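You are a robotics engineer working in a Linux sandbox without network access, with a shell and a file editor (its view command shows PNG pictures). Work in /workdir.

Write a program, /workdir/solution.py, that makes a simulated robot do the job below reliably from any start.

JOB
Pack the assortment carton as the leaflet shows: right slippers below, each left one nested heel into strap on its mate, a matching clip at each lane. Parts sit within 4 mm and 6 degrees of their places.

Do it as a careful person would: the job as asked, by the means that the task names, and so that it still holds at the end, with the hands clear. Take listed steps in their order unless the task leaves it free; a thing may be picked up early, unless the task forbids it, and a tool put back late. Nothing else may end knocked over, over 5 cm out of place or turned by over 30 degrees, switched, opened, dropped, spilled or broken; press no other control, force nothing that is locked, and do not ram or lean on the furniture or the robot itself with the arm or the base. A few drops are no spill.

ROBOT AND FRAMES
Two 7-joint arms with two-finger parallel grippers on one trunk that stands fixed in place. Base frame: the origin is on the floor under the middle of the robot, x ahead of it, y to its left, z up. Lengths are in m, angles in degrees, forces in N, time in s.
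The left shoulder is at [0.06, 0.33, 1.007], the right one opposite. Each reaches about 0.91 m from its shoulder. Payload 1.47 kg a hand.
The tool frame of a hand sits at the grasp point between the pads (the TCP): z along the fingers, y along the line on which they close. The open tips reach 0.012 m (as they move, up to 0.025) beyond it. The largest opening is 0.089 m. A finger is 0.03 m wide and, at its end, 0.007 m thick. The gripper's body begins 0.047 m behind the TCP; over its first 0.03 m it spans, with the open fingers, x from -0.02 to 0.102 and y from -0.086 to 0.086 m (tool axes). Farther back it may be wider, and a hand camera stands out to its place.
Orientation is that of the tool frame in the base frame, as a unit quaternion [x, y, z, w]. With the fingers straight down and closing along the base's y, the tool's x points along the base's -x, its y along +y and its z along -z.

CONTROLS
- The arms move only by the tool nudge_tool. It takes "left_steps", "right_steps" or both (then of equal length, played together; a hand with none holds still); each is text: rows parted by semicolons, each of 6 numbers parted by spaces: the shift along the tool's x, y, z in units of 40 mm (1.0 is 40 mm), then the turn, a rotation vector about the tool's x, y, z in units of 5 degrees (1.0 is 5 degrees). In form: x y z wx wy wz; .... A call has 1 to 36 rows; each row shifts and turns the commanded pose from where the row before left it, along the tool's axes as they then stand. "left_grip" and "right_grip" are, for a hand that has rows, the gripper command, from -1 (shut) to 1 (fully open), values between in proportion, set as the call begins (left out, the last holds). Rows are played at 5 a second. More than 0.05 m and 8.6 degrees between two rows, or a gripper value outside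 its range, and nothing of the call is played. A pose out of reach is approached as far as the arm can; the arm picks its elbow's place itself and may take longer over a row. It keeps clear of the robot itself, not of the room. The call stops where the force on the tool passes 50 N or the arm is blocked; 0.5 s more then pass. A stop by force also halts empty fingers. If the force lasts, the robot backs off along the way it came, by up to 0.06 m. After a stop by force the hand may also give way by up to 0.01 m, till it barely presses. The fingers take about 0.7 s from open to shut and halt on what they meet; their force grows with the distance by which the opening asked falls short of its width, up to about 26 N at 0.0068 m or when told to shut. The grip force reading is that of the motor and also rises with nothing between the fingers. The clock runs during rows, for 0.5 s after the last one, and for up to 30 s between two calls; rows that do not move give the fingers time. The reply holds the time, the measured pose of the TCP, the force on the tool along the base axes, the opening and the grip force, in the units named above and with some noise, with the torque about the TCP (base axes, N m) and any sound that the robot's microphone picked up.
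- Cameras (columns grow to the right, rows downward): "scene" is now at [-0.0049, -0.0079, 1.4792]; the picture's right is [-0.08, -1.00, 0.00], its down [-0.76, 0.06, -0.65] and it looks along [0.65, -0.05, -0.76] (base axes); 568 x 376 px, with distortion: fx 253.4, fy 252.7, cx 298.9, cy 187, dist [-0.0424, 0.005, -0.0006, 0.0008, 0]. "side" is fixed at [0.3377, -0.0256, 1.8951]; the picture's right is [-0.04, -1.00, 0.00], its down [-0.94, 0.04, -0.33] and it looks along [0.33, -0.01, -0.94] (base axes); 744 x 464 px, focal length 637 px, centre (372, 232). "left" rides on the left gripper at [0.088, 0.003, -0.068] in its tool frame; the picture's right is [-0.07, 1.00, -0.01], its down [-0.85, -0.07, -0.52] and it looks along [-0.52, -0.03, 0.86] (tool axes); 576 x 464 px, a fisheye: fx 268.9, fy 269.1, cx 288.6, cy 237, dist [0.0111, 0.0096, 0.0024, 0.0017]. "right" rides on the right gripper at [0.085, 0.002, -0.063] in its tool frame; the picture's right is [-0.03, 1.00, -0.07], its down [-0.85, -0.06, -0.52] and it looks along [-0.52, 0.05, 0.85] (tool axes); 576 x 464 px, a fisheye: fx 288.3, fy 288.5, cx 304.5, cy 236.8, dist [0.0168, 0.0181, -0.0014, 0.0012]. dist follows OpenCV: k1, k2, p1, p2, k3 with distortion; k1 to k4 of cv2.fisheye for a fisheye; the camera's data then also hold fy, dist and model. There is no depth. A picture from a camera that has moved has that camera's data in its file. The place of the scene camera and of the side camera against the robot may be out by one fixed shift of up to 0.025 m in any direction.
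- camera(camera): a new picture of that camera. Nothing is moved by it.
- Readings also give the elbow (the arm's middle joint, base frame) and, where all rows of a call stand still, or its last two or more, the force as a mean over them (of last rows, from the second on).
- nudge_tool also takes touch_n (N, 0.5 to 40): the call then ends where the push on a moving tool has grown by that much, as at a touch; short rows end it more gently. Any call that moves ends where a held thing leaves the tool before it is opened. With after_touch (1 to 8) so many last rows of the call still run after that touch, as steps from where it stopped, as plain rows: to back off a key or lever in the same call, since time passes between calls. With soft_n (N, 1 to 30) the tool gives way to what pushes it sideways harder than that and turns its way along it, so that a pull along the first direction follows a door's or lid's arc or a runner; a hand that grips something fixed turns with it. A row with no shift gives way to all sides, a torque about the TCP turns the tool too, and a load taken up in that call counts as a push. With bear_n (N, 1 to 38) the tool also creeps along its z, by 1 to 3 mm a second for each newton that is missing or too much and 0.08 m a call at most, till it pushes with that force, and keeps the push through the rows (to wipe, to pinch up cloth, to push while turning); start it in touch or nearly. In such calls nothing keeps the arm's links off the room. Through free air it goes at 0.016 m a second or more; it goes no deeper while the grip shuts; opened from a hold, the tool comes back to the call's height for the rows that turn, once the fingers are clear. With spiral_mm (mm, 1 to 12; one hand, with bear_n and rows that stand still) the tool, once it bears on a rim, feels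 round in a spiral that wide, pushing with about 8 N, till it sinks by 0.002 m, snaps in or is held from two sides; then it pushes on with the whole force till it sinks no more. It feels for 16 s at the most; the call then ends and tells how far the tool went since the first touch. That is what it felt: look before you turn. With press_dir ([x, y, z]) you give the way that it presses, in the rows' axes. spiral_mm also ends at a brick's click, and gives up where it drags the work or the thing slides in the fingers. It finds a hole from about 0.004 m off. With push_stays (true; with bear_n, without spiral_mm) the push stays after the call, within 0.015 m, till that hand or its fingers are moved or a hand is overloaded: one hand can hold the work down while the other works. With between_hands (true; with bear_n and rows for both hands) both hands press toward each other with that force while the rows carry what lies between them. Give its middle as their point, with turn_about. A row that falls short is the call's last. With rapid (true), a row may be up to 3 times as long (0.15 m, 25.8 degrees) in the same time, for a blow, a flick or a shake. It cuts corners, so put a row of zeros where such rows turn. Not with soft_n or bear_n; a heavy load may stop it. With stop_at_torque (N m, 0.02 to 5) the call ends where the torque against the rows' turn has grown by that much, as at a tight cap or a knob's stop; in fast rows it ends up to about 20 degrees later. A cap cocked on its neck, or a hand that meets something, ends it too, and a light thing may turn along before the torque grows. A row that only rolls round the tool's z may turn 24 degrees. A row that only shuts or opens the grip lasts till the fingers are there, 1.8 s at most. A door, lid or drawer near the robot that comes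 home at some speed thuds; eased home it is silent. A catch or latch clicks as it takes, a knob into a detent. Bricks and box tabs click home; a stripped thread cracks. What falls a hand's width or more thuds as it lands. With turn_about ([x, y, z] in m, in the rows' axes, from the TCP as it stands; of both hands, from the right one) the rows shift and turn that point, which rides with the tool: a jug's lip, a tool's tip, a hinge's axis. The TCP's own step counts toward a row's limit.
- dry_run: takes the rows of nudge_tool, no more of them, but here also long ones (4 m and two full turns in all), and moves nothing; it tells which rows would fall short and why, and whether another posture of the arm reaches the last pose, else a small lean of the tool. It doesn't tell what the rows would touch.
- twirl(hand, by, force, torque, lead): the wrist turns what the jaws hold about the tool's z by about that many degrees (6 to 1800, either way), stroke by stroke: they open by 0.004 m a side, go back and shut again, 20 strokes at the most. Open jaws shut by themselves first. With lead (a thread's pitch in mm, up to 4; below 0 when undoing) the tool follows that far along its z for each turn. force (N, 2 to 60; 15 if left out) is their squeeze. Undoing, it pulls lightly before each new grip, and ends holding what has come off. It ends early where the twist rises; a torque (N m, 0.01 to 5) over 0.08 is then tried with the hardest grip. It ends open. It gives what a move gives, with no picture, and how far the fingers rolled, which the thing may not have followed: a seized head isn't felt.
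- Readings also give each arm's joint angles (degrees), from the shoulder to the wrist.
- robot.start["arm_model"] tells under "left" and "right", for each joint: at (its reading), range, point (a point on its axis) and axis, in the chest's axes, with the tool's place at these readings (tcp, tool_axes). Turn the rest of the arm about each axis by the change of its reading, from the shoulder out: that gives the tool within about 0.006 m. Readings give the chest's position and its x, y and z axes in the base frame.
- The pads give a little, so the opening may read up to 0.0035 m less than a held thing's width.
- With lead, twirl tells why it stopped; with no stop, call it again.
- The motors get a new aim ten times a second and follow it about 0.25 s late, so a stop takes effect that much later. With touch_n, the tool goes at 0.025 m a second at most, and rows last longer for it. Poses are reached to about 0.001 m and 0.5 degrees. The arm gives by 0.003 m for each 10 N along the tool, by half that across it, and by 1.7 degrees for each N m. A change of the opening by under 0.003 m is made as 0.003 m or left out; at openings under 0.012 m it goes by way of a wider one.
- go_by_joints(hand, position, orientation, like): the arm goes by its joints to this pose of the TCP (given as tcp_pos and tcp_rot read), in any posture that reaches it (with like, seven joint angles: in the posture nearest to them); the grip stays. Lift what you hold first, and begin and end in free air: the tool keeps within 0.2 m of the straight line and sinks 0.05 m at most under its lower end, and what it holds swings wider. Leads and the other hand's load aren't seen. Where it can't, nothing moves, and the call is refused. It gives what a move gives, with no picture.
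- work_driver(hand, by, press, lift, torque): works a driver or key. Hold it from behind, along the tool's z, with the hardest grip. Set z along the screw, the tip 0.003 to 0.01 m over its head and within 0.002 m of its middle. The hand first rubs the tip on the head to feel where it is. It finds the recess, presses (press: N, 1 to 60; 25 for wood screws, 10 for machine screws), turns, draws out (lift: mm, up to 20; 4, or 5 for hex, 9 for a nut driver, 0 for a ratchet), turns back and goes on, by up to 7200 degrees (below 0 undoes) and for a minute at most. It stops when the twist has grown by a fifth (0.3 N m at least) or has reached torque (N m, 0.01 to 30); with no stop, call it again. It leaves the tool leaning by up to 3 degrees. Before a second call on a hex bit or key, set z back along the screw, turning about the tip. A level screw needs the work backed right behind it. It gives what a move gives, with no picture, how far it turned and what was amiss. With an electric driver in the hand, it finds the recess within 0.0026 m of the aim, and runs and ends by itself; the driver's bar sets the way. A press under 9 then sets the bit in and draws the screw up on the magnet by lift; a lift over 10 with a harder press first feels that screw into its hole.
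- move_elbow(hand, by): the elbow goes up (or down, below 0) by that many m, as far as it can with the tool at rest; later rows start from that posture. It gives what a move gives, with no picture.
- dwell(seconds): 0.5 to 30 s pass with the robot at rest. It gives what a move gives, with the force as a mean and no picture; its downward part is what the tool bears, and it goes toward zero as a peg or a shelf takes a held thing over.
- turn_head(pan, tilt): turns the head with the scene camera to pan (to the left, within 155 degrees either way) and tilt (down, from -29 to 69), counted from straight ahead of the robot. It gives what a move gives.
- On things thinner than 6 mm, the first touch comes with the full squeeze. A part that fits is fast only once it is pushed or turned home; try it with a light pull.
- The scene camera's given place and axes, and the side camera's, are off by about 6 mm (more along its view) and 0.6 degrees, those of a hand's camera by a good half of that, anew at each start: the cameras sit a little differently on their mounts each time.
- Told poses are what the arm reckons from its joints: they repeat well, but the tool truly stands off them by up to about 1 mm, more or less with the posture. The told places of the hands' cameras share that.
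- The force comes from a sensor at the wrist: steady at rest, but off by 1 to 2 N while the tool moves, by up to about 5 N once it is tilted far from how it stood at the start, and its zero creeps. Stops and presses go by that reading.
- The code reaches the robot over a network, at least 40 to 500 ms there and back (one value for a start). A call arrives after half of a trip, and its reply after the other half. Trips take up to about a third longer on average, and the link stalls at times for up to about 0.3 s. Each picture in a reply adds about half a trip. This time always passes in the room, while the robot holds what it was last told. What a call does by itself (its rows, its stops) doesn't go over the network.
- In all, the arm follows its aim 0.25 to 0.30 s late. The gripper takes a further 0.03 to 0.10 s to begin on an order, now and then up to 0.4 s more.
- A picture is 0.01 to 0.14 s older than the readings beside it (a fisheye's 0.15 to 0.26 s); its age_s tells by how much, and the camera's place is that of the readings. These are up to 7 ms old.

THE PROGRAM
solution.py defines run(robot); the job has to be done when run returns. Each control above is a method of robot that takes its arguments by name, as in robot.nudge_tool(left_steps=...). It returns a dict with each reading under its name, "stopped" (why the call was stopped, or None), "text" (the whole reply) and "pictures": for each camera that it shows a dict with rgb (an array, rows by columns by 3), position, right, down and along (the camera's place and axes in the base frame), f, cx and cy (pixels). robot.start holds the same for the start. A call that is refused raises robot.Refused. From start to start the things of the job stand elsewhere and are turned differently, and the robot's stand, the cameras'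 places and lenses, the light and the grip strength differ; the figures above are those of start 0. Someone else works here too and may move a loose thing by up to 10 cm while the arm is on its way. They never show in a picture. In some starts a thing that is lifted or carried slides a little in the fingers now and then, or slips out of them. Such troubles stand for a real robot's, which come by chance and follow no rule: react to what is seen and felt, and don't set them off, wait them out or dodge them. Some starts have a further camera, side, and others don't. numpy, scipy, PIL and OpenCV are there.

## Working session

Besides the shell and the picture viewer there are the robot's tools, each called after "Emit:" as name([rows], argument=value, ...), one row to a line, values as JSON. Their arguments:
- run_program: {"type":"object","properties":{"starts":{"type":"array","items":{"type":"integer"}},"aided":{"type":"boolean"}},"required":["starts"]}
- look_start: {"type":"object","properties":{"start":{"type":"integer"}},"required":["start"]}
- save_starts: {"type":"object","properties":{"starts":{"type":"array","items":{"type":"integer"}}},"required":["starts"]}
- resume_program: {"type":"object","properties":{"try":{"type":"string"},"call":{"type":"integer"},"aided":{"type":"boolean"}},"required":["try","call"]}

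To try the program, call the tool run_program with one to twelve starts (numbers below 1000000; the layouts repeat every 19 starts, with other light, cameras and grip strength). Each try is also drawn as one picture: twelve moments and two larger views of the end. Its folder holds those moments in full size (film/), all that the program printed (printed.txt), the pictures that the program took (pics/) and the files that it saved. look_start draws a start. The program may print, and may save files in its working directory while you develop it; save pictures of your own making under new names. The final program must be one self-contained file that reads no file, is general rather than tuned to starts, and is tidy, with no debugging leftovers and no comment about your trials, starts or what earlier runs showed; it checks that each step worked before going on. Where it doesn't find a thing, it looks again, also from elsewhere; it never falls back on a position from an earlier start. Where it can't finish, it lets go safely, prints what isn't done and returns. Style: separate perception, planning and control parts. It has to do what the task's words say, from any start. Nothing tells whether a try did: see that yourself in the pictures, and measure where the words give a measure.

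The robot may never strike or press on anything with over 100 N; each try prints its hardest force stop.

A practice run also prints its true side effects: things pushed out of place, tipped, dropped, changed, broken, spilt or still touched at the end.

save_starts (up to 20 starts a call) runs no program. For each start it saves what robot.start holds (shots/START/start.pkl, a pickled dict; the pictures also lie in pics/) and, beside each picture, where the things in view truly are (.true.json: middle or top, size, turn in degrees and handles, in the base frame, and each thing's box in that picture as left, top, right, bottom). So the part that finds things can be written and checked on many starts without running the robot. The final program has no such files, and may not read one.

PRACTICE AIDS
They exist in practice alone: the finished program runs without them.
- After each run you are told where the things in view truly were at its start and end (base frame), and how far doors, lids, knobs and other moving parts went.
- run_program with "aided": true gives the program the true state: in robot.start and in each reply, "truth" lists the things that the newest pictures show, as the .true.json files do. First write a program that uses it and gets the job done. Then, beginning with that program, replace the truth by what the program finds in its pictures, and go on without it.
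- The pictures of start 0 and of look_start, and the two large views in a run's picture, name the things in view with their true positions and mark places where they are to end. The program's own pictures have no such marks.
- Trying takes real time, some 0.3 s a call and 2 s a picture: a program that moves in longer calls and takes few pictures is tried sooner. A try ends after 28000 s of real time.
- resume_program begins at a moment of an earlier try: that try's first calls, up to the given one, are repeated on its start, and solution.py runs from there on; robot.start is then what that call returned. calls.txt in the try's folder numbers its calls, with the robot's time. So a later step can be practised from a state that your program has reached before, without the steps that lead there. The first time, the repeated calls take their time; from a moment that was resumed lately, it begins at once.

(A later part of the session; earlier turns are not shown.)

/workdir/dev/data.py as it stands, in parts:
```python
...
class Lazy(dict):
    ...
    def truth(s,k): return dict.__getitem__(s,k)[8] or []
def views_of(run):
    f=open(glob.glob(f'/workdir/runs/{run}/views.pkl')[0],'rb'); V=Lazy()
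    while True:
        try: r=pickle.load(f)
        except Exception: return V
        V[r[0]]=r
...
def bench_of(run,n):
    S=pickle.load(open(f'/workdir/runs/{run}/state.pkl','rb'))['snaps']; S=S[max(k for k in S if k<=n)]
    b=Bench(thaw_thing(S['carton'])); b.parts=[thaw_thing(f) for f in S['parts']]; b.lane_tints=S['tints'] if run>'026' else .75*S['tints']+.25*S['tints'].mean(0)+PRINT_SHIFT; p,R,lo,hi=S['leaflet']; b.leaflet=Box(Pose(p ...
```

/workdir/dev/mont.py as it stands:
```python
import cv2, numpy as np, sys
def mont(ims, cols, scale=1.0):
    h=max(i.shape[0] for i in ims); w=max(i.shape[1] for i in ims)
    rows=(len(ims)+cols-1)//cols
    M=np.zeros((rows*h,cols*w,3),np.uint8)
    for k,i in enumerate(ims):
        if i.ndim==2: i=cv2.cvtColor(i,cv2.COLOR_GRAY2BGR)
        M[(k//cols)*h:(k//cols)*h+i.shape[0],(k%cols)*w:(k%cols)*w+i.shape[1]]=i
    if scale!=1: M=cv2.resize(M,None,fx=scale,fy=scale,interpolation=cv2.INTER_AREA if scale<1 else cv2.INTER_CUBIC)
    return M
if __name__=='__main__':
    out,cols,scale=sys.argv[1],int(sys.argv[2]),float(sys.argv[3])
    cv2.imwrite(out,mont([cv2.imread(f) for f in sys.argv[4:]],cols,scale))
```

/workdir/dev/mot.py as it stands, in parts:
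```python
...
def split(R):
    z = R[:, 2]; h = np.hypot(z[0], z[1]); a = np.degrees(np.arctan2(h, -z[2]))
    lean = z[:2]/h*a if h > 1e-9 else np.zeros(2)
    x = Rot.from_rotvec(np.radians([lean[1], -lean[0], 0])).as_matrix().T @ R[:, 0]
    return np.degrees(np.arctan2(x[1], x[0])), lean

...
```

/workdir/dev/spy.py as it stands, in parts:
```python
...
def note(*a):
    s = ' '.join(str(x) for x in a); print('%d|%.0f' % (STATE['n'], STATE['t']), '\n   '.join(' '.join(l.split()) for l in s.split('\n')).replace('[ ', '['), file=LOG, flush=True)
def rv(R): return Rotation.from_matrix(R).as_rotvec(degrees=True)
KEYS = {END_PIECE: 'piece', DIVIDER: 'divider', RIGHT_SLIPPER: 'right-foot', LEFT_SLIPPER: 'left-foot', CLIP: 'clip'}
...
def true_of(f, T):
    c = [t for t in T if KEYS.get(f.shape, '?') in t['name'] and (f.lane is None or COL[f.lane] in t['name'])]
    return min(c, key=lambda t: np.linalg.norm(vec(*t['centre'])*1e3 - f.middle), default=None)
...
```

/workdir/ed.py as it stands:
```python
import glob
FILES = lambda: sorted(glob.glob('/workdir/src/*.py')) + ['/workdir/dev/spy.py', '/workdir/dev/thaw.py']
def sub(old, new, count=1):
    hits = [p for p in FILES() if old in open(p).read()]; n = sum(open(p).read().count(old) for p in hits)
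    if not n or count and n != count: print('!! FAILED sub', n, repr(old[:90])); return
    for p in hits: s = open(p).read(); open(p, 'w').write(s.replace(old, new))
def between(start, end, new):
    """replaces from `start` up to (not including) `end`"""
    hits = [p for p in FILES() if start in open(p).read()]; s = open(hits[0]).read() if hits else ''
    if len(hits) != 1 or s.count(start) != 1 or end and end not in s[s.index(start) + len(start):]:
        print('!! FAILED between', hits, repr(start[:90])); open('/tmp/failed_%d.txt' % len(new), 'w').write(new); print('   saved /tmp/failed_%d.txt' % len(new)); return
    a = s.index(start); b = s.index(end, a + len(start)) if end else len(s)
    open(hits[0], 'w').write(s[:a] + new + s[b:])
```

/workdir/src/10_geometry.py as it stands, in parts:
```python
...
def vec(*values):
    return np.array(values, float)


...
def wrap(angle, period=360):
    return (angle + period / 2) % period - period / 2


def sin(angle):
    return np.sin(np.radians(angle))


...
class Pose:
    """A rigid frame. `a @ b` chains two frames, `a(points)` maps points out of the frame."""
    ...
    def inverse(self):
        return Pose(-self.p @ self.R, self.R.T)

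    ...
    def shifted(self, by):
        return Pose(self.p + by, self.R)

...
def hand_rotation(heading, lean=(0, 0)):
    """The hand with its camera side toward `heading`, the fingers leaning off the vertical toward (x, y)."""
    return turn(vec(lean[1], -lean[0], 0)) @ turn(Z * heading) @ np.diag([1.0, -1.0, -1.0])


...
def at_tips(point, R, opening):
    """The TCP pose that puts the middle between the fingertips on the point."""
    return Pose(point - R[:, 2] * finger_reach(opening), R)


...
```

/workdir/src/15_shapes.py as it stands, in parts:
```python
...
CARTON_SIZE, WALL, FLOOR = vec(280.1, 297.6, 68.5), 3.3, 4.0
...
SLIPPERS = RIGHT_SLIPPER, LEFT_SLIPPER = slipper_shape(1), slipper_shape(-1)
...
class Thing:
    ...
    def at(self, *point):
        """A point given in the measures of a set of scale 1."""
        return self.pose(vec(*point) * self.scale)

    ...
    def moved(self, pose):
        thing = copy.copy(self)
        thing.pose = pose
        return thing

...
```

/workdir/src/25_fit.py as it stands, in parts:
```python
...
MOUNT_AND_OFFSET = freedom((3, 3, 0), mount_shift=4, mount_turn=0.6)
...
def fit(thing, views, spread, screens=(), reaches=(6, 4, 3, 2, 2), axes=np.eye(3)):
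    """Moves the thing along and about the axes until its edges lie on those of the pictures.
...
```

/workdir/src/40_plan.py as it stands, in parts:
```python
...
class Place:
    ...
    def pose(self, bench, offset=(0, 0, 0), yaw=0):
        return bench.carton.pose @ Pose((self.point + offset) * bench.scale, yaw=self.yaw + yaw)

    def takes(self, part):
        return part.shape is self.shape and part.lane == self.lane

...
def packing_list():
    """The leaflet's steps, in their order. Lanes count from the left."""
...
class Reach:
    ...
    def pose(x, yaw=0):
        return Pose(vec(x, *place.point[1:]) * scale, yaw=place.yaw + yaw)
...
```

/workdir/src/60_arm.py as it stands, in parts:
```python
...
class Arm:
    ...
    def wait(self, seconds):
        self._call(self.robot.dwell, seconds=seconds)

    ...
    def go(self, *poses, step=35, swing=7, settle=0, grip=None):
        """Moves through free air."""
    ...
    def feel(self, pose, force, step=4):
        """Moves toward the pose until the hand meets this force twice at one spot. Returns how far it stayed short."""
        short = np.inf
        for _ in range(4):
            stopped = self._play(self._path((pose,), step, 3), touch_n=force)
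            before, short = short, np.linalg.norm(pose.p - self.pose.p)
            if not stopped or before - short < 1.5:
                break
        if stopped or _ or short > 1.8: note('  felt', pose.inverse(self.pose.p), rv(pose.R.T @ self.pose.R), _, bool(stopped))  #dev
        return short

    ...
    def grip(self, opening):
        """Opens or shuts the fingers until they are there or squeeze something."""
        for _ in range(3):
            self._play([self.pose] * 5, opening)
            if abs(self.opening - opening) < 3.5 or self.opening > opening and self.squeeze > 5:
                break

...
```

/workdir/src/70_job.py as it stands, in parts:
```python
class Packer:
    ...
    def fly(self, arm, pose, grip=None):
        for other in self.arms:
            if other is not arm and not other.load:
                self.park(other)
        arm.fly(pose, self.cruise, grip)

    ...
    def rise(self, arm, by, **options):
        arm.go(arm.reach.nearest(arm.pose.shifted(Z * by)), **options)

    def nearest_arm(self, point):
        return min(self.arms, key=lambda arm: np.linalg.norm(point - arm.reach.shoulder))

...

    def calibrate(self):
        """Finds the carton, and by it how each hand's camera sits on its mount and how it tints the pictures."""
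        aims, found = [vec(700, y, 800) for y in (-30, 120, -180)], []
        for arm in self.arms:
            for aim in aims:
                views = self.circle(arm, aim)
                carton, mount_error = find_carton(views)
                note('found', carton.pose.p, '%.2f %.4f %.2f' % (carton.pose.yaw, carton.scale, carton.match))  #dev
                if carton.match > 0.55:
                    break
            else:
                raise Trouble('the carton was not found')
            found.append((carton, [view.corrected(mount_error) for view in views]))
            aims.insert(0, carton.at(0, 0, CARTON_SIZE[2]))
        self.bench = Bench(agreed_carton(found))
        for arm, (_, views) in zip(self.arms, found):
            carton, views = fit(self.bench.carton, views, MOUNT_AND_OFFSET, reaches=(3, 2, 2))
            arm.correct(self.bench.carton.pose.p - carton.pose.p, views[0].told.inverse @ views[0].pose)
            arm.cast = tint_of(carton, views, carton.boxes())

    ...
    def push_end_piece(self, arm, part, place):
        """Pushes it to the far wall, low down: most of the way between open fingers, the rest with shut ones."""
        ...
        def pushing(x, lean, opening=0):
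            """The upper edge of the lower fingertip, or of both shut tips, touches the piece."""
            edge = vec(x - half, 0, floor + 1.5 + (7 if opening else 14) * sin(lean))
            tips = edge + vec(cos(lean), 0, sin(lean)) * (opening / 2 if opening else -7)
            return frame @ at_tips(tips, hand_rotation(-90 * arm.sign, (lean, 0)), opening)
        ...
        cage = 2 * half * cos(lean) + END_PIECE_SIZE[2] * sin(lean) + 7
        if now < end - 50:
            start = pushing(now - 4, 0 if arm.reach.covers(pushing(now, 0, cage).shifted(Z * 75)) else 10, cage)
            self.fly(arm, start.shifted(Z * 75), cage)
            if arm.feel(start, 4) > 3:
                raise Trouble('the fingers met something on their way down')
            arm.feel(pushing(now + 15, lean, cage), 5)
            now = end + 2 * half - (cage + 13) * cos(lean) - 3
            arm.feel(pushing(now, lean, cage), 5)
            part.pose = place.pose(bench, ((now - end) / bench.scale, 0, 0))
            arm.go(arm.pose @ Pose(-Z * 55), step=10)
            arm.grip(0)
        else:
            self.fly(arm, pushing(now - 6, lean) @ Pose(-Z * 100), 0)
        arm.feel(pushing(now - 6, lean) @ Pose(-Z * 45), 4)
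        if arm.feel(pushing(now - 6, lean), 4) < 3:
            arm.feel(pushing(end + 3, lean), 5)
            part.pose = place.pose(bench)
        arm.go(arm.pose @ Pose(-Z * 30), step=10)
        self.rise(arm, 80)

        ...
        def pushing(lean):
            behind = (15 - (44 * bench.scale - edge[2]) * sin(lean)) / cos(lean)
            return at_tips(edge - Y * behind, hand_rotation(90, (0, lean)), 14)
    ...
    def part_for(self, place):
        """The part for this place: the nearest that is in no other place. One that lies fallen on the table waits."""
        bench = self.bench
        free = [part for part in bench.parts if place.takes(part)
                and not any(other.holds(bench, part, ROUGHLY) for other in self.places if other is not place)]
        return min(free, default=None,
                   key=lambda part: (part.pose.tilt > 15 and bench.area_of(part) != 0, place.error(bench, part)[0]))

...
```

```bash
cd /workdir; cat resume; cat dev/thaw.py; python - <<'E'
import sys; sys.path.insert(0,'/workdir')
from ed import *
sub("rv(pose.R.T @ self.pose.R), _, bool(stopped))  #dev","rv(pose.R.T @ self.pose.R), _, bool(stopped), 'F', self.force)  #dev")
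E
cat > dev/x1.py <<'E'
def test(P):
    place=P.places[0]; part=P.part_for(place); arm=P.nearest_arm(place.pose(P.bench).p)
    old=arm._call
    def call(*a,**k):
        r=old(*a,**k); note('  >',arm.side,P.bench.carton.pose.inverse(arm.pose.p),arm.force,'w%.1f'%arm.opening,arm.joints.round(),bool(r)); return r
    arm._call=call
    P.push_end_piece(arm,part,place)
    for a in P.arms:
      for x,lean in ((-40,0),(-40,20),(20,20)):
        h=P.bench.carton.pose@at_tips(vec(x-40,0,FLOOR*P.bench.scale+7*sin(lean)),hand_rotation(-90*a.sign,(lean,0)),0)
        P.fly(a,h.shifted(Z*80),0); a.go(h.shifted(Z*8),settle=3); a.feel(h.shifted(-Z*6),2,1); a.wait(.5); note('floor',a.side,x,lean,a.pose.p-h.p,a.force); P.rise(a,80)
E
./resume runs/034_start145 77 dev/x1.py
```

```text
#!/bin/bash
# ./resume runs/013_start17 172 [extra.py]  -> solution.py that goes on from that snapshot (extra may redefine test(P))
cd /workdir
python - "$1" "$2" > /tmp/res.py <<'PY'
import pickle, sys, base64
S = pickle.load(open(sys.argv[1] + '/state.pkl', 'rb'))['snaps']; n = int(sys.argv[2])
k = max(k for k in S if k <= n)
if sys.argv[1] < 'runs/026': t = S[k]['tints']; S[k]['tints'] = .75*t + .25*t.mean(0) + (-.03, .04)
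print('import base64\nSNAP = pickle.loads(base64.b64decode(%r)); STATE["n"] = %d' % (base64.b64encode(pickle.dumps(S[k])), n))
PY
./build dev "/tmp/res.py dev/thaw.py $3"
def test(P):
    P.pack()
def run(robot):
    robot = Spy(robot); P = Packer(robot)
    b = P.bench = Bench(thaw_thing(SNAP['carton'])); b.parts = [thaw_thing(f) for f in SNAP['parts']]; b.lane_tints = SNAP['tints']; thaw_more(b, SNAP)
    p, R, lo, hi = SNAP['leaflet']; b.leaflet = Box(Pose(p, R), lo, hi)
    for a in P.arms:
        mp, mR, ep, eR, a.cast = SNAP['arms'][a.side]; a.mount, a.mount_error = Pose(mp, mR), Pose(ep, eR)
        if 'offsets' in SNAP: a.correct(SNAP['offsets'][a.side], a.mount_error)
    try: test(P)
    except Trouble as t: note('STOPPED', t)
    verdict(P)
2394 solution.py
```

Emit:
resume_program(try="034_start145", call=77, aided=true)

```text
start 145: the program ran to its end; ended at 296 s after 64 calls; force stops 0; side effects: none; picture: runs/035_start145/film.png
truly, at the start (base frame, m): slotted end piece middle [0.687, -0.179, 0.766], turned 5.0 degrees; slotted end piece middle [0.727, -0.216, 0.766], turned 1.0 degrees; card divider middle [0.633, 0.277, 0.776], turned -180.0 degrees; card divider middle [0.654, 0.251, 0.776], turned -180.0 degrees; card divider middle [0.654, 0.225, 0.776], turned -180.0 degrees; small pink right-foot slipper middle [0.59, -0.376, 0.766], turned -179.0 degrees; small pink left-foot slipper middle [0.542, 0.436, 0.766], turned -149.0 degrees; pink size clip middle [0.892, -0.185, 0.756], turned -2.0 degrees; small green right-foot slipper middle [0.891, -0.332, 0.766], turned 6.0 degrees; small green left-foot slipper middle [0.834, 0.454, 0.766], turned -165.0 degrees; green size clip middle [0.622, -0.28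, 0.756], turned -5.0 degrees; small blue right-foot slipper middle [0.675, -0.378, 0.766], turned -171.0 degrees; small blue left-foot slipper middle [0.774, -0.369, 0.766], turned 3.0 degrees; blue size clip middle [0.731, -0.273, 0.756], turned -25.0 degrees; small white right-foot slipper middle [0.641, 0.41, 0.766], turned 178.0 degrees; small white left-foot slipper middle [0.747, 0.416, 0.766], turned -180.0 degrees
truly, at the end (base frame, m): slotted end piece middle [0.775, 0.046, 0.77], turned -87.0 degrees; slotted end piece middle [0.727, -0.216, 0.766], turned 1.0 degrees; card divider middle [0.633, 0.277, 0.776], turned -180.0 degrees; card divider middle [0.654, 0.251, 0.776], turned -180.0 degrees; card divider middle [0.654, 0.225, 0.776], turned -180.0 degrees; small pink right-foot slipper middle [0.59, -0.376, 0.766], turned -179.0 degrees; small pink left-foot slipper middle [0.542, 0.436, 0.766], turned -149.0 degrees; pink size clip middle [0.892, -0.185, 0.756], turned -2.0 degrees; small green right-foot slipper middle [0.891, -0.332, 0.766], turned 6.0 degrees; small green left-foot slipper middle [0.834, 0.454, 0.766], turned -165.0 degrees; green size clip middle [0.622, -0.28, 0.756], turned -5.0 degrees; small blue right-foot slipper middle [0.675, -0.378, 0.766], turned -171.0 degrees; small blue left-foot slipper middle [0.774, -0.369, 0.766], turned 3.0 degrees; blue size clip middle [0.731, -0.273, 0.756], turned -25.0 degrees; small white right-foot slipper middle [0.641, 0.41, 0.766], turned 178.0 degrees; small white left-foot slipper middle [0.747, 0.416, 0.766], turned -180.0 degrees
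```

```bash
cd /workdir; cut -c1-130 runs/035*/log.txt | head -28; grep floor runs/035*/log.txt
```

```text
83|181 > left [-30.7 0.5 104.4] [0.2 0. 0.3] w39.7 [17. 49. 14. 65. -12. 67. -56.] False
84|185 > left [-30.4 -0.3 30.5] [-0.6 0.4 3.4] w39.7 [17. 55. 13. 68. -13. 59. -55.] False
85|187 > left [-28.4 -1.4 34. ] [0.2 0.7 2. ] w40.0 [19. 48. 10. 81. -18. 44. -50.] True
86|189 > left [-23.8 0.2 38.7] [0.3 -1. 0.5] w39.7 [28. 42. -1. 95. -30. 23. -35.] False
86|189 felt [-0.2 -0.2 -0.2] [0.1 0.1 0. ] 1 False F [0.3 -1. 0.5]
87|191 > left [-0.5 -0.9 38.6] [0.2 -0.4 0.4] w39.7 [26. 46. 0. 89. -29. 25. -37.] True
88|194 > left [40.8 0.1 39. ] [0.1 -0.7 0.6] w40.0 [23. 53. 2. 77. -26. 30. -42.] True
89|196 > left [63.3 -0.2 39. ] [0.8 -0.5 0.5] w39.7 [22. 57. 3. 69. -25. 34. -45.] True
90|198 > left [71.7 0.8 39.2] [0.7 -0.5 1. ] w39.7 [21. 59. 4. 66. -25. 35. -46.] True
90|198 felt [-0.8 18.3 -9.3] [-0.1 0.1 -0.1] 3 True F [0.7 -0.5 1. ]
91|200 > left [47.1 0.1 88.8] [0.2 -0.2 -0.1] w40.0 [22. 49. 4. 75. -25. 36. -45.] False
92|202 > left [48.6 0. 88.9] [0.6 -0.5 0.1] w0.0 [22. 49. 4. 74. -25. 36. -45.] False
93|203 > left [41.6 0.2 70.9] [0.4 -0.5 0.3] w0.0 [22. 50. 4. 77. -26. 33. -44.] False
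94|205 > left [48.2 0.3 61.5] [0. -0.4 2.4] w0.0 [22. 52. 4. 75. -26. 33. -44.] True
95|206 > left [47.4 0.7 60.7] [0.3 -0.4 1.1] w0.0 [22. 52. 4. 75. -26. 33. -44.] True
95|206 felt [-0.7 -0. -33.5] [0. 0. 0.] 1 True F [0.3 -0.4 1.1]
96|208 > left [34.4 0.4 87.7] [0.3 -0.3 0. ] w0.0 [22. 47. 4. 79. -26. 34. -44.] False
97|209 > left [35.2 0.3 167.3] [0.4 -0.5 0.1] w0.0 [21. 41. 6. 76. -23. 43. -48.] False
98|214 > left [-113.1 486.8 248.2] [0.3 0.2 0.2] w0.0 [-9. 12. -13. 98. 3. 70. -3.] False
99|215 > left [-113.2 486.8 248.2] [0.1 0.2 0.3] w0.0 [-9. 12. -13. 98. 3. 70. -3.] False
103|227 felt [0.4 -0.1 -6.1] [0.2 0. -0. ] 1 True F [0.1 0.1 1.1]
104|228 floor right -40 0 [-0.1 0.5 0.2] [0.3 0.2 0.8]
107|234 MISS None [3.1 7.2 -10.6] [41. 40. -7. 96. -13. 28. -46.]
110|237 felt [2.2 10. -25.1] [0.1 0.3 0. ] 1 True F [-0.2 0.1 0.9]
111|238 floor right -40 20 [1.4 2.3 21. ] [-0.4 -0.1 1.6]
116|248 felt [-0.6 1.9 -4.4] [-0.1 -0.1 -0.1] 1 True F [0.4 0.2 1.1]
117|249 floor right 20 20 [0.3 -0.6 -1.2] [0.3 0.3 0.9]
121|262 > left [-79.6 -0.6 108.8] [0.1 0. 0.1] w0.0 [17. 39. 14. 82. -10. 60. -53.] False
104|228 floor right -40 0 [-0.1 0.5 0.2] [0.3 0.2 0.8]
111|238 floor right -40 20 [1.4 2.3 21. ] [-0.4 -0.1 1.6]
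117|249 floor right 20 20 [0.3 -0.6 -1.2] [0.3 0.3 0.9]
125|269 floor left -40 0 [0.1 -0.4 2.5] [0.1 0.2 0.5]
132|279 floor left -40 20 [0.7 -1. 23.1] [-0.7 0. 1.9]
138|289 floor left 20 20 [0.3 -0. 1.3] [0.1 -0.1 1. ]
```

```bash
cd /workdir; python - <<'E'
import sys; sys.path.insert(0,'/workdir')
from ed import *
sub('''            carton, views = fit(self.bench.carton, views, MOUNT_AND_OFFSET, reaches=(3, 2, 2))
''','''            carton = self.bench.carton.moved(self.bench.carton.pose.shifted(Z * self.sound_floor(arm)))
            carton, views = fit(carton, views, MOUNT_AND_OFFSET, reaches=(4, 3, 2, 2))
            note('offset', self.bench.carton.pose.p - carton.pose.p, '%.2f' % carton.match)  #dev
''')
sub('''    def calibrate(self):
        """Finds the carton, and by it how each hand's camera sits on its mount and how it tints the pictures."""
''','''    def sound_floor(self, arm):
        """How much higher than expected the arm feels the floor of the empty carton."""
        touching = self.bench.carton.pose @ at_tips(Z * FLOOR * self.bench.scale, hand_rotation(-45 * arm.sign), 0)
        self.fly(arm, touching.shifted(Z * 100), 0)
        arm.feel(touching.shifted(Z * 7), 4)
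        arm.feel(touching.shifted(-Z * 7), 2, 1)
        arm.wait(0.5)
        height = arm.pose.p[2] - touching.p[2]
        self.rise(arm, 100)
        return height if abs(height) < 4 else 0

    def calibrate(self):
        """Finds the carton, and by it the errors of each arm and of its camera, and how that tints the pictures."""
''')
sub('''            arm.feel(pushing(now, lean, cage), 5)
            part.pose = place.pose(bench, ((now - end) / bench.scale, 0, 0))
            arm.go(arm.pose @ Pose(-Z * 55), step=10)
            arm.grip(0)
''','''            short = arm.feel(pushing(now, lean, cage), 5)
            part.pose = place.pose(bench, ((now - short - end) / bench.scale, 0, 0))
            arm.go(arm.pose @ Pose(-Z * 55), step=10)
            if short > 5:
                return
            arm.grip(0)
''')
sub("edge = vec(x - half, 0, floor + 1.5 + (7 if opening else 14) * sin(lean))","edge = vec(x - half, 0, floor + (3 + 7 * sin(lean) if opening else 1.5 + 14 * sin(lean)))")
E
grep -A17 VERDICT runs/034_start148/log.txt | grep -E "d(2\.[5-9]|3\.)|a[3-9]"; grep "right-pink\|left-pink\| drift\| mate \| at \[" runs/034_start148/log.txt | cut -c1-100 | awk -F'|' '($1>150 && $1<215) || ($1>330 && $1<400) || $1>570'
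```

```text
   right-pink [0.3 -1. -0.7] d1.3 a5.0
   left-pink [-2.1 -0.8 -0.6] d2.4 a3.0
   left-white [-1.3 3.6 -0.6] d3.9 a1.0
155|343 at [0.5 0.1 0. ] -0.0
172|376 at [0.9 0.6 0. ] -0.3
174|380 track right-pink 0.80 [0. -0.1 -0. ] t0 T[-0. -0.9 -0.6] y0.5 t0
181|397 load right-pink w44.3/7 assumed T[-0.1 0.9 0.5] y0.1 t6 own t8
190|415 track right-pink 0.66 [-3.4 -0.8 -0. ] t0 T[-0.3 -1.9 -1. ] y0.3 t0
190|415 at [-71.6 3.3 -0. ] 2.7
195|426 track right-pink 0.67 [-3.1 0.2 -0. ] t0 T[0.4 -2.4 -1. ] y0.8 t0
195|426 drift [-3.1 0.2] 3.2 [-2.5 0.2] 3.2
197|428 track right-pink 0.66 [-1.8 0.4 -0. ] t0 T[-0.2 -2.4 -1. ] y0.1 t0
197|428 drift [-1.8 0.4] 3.8 [-2.5 0.5] 6.0
199|430 track right-pink 0.67 [-2.4 0.3 -0. ] t0 T[-0.3 -1.8 -1. ] y0.8 t0
199|430 drift [-2.4 0.3] 2.2 [-2.5 0.5] 6.0
206|438 track right-pink 0.66 [-2.4 -0.5 -0. ] t0 T[-0.7 -1.6 -1. ] y0.4 t0
206|438 at [-0.4 2.1 -0. ] 1.8
332|730 at [-62.1 0.2 -0. ] -0.1
337|741 drift [0.3 0.7] 1.0 [0.3 0.7] 1.0
339|743 drift [-0.7 0.3] -0.1 [-0.4 1. ] 0.9
341|745 drift [0.3 -0.7] 0.9 [-0.1 0.3] 1.8
348|753 at [-1.8 0.9 -0. ] -0.7
357|770 track right-pink 0.61 [0.2 -0.4 0. ] t0 T[-0.9 -1.2 -0.8] y0.3 t0
360|778 track left-pink 0.78 [0.4 0. 0. ] t0 T[-1. -1.4 -0.6] y-0.5 t0
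368|798 load left-pink w44.8/7 assumed T[0. 0.5 0.5] y-0.6 t2 own t0
382|824 track left-pink 0.69 [-1.1 0.9 -0. ] t0 T[-0. 0.3 -0.7] y-0.2 t0
382|824 track right-pink 0.73 [2.7 2.2 -0. ] t0 T[0.3 -1.3 -0.9] y0.8 t0
382|824 mate [1.4 -0.7 -17. ] 4.3
382|824 track left-pink 0.69 [-0. 0. -0.] t0 T[-0. 0.3 -0.7] y-0.2 t0
382|824 at [-0.9 -1. -0. ] -2.7
578|1300 at [0.5 -0.4 -0. ] 0.1
587|1318 track right-pink 0.63 [0.2 -0.8 -0. ] t0 T[-0.1 -1.4 -0.7] y0.5 t0
587|1318 track left-pink 0.69 [-0.2 0.2 -0. ] t0 T[0.4 -0. -0.5] y-0.1 t0
```

```bash
cd /workdir; awk -F'|' '$1>470' runs/034_start148/log.txt | grep "left-white\| mate \| carton \| at \[" | cut -c1-100 | tail -32; cat > dev/t31.py <<'E'
"""own final estimate against the truth (own carton frame)"""
from data import *
import re
R=collections.defaultdict(list)
for d in sorted(sum((glob.glob('/workdir/runs/'+a) for a in sys.argv[1:]),[])):
    run=d.split('/')[-1]
    if 'packed' not in open(d+'/printed.txt').read(): continue
    V=views_of(run); T=[t for k in sorted(V)[-4:] for t in V.truth(k)]; b=bench_of(run,10**6)
    for place in packing_list():
        if place.shape not in SLIPPERS: continue
        p=[p for p in b.parts if place.takes(p)][0]; t=true_of(p,T)
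        own=(p.pose.p-place.pose(b).p)@b.carton.pose.R; f=p.moved(place.pose(b))
        true=(vec(*t['centre'])*1e3-f.at(0,-1,23))@b.carton.pose.R
        R[KEYS[place.shape],place.lane].append(np.r_[own[:2],wrap(p.pose.yaw-f.pose.yaw),true[:2],wrap(t['yaw']-f.pose.yaw)])
for k,r in R.items():
    r=np.array(r); print(k,len(r),'own',r[:,:3].mean(0),r[:,:3].std(0),'true',r[:,3:].mean(0),r[:,3:].std(0),'diff sd',(r[:,3:]-r[:,:3]).std(0))
E
cd dev; python t31.py '033*' '034*'
```

```text
481|1034 carton 0.85 [0. 0.1 -0.1] 0.11
481|1034 track left-white 0.74 [1.8 -0.8 -3.9] t2 T[-0.5 -0.8 3.2] y-0.1 t0
481|1034 mate [-1. 0.8 -17. ] -1.1
481|1034 track left-white 0.74 [-0. 0. -0.] t2 T[-0.5 -0.8 3.2] y-0.1 t0
481|1034 at [0.3 1.2 -3.7] -0.9
483|1040 track left-white 0.72 [-2.3 -0.6 -0. ] t2 T[1.8 -0.2 3.2] y1.0 t0
496|1065 carton 0.88 [0.1 -0.1 -0.1] 0.03
496|1065 track left-white 0.71 [3.4 0.1 -0. ] t0 T[0.7 -0.4 -0.6] y-0.2 t0
496|1065 mate [-0.5 0.4 -17. ] -0.0
496|1065 track left-white 0.71 [-0. 0. -0.] t0 T[0.7 -0.4 -0.6] y-0.2 t0
496|1065 at [-0.1 2.5 -0. ] -0.8
503|1084 carton 0.54 [-0.4 -0.1 0. ] -0.14
511|1101 carton 0.89 [0.2 -0.4 0. ] 0.09
511|1101 at [0.5 0.2 -0. ] 0.1
518|1120 carton 0.60 [-0. 0.3 0. ] -0.06
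526|1136 carton 0.91 [0.4 -0.1 -0. ] 0.02
526|1136 at [0.6 0.2 -0. ] 0.6
533|1154 carton 0.73 [-0.1 -0.7 0. ] -0.03
541|1170 carton 0.82 [-0. 0.7 -0.1] 0.02
541|1170 at [0.8 -0.7 -0. ] -0.2
570|1284 carton 0.87 [0.6 -0.4 -0. ] -0.05
578|1300 carton 0.85 [-0.2 0.6 -0.1] 0.12
578|1300 at [0.5 -0.4 -0. ] 0.1
582|1305 carton 0.86 [-0.1 -0.1 0. ] -0.01
582|1305 track left-white 0.73 [0.1 0. -0. ] t0 T[0.7 0.1 -0.4] y-0.0 t0
587|1318 carton 0.84 [-0. -0.2 0. ] 0.05
('right-foot', 0) 20 own [-0.  -0.5  1.2] [1.  0.9 1.3] true [ 0.2 -0.3  1.5] [1.2 0.7 1.5] diff sd [0.6 0.5 0.6]
('right-foot', 1) 20 own [-0.  -0.5  1.4] [1.1 0.9 0.9] true [ 0.2 -0.2  1.6] [1.2 0.9 0.9] diff sd [0.5 0.7 0.3]
('right-foot', 2) 20 own [ 0.2 -0.8  0.6] [0.9 1.  0.9] true [ 0.5 -0.6  0.8] [1.2 1.2 0.9] diff sd [0.6 0.7 0.5]
('right-foot', 3) 20 own [-0.1 -0.2  0.3] [1.1 0.9 1.1] true [ 0.1 -0.2  0.6] [1.4 1.4 0.9] diff sd [0.6 1.  0.5]
('left-foot', 0) 20 own [ 0.4 -0.4 -0.3] [1.  0.5 1. ] true [ 0.5 -0.1 -0.4] [1.2 0.7 1. ] diff sd [0.6 0.5 0.3]
('left-foot', 1) 20 own [ 0.1  0.3 -0.7] [1.  1.  0.9] true [ 0.1  0.3 -0.9] [1.  1.2 1. ] diff sd [0.5 0.5 0.4]
('left-foot', 2) 20 own [ 0.4  0.1 -0.7] [1.  1.  0.8] true [ 0.4  0.2 -0.9] [0.9 1.  0.8] diff sd [0.7 0.6 0.3]
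('left-foot', 3) 20 own [ 0.2  0.2 -0.6] [1.  1.1 1. ] true [ 0.4  0.3 -0.8] [1.2 1.2 1.1] diff sd [0.7 0.7 0.3]
```

```bash
cd /workdir && ls && cat build && wc -l src/*
```

```text
__pycache__
ats
build
dev
ed.py
gr
lg
old
pics
resume
runs
seg
shots
sm
solution.py
src
start0
stats
v
#!/bin/bash
# ./build dev [extra files] | final
cd /workdir
if [ "$1" = final ]; then cat src/*.py | grep -v '#dev$' > solution.py; python dev/lint.py all; else cat src/*.py dev/spy.py $2 dev/guard.py > solution.py; python dev/lint.py; fi
wc -l solution.py
   145 src/10_geometry.py
   207 src/15_shapes.py
    84 src/20_view.py
   186 src/25_fit.py
   435 src/30_find.py
   444 src/40_plan.py
   161 src/60_arm.py
   654 src/70_job.py
  2316 total
```

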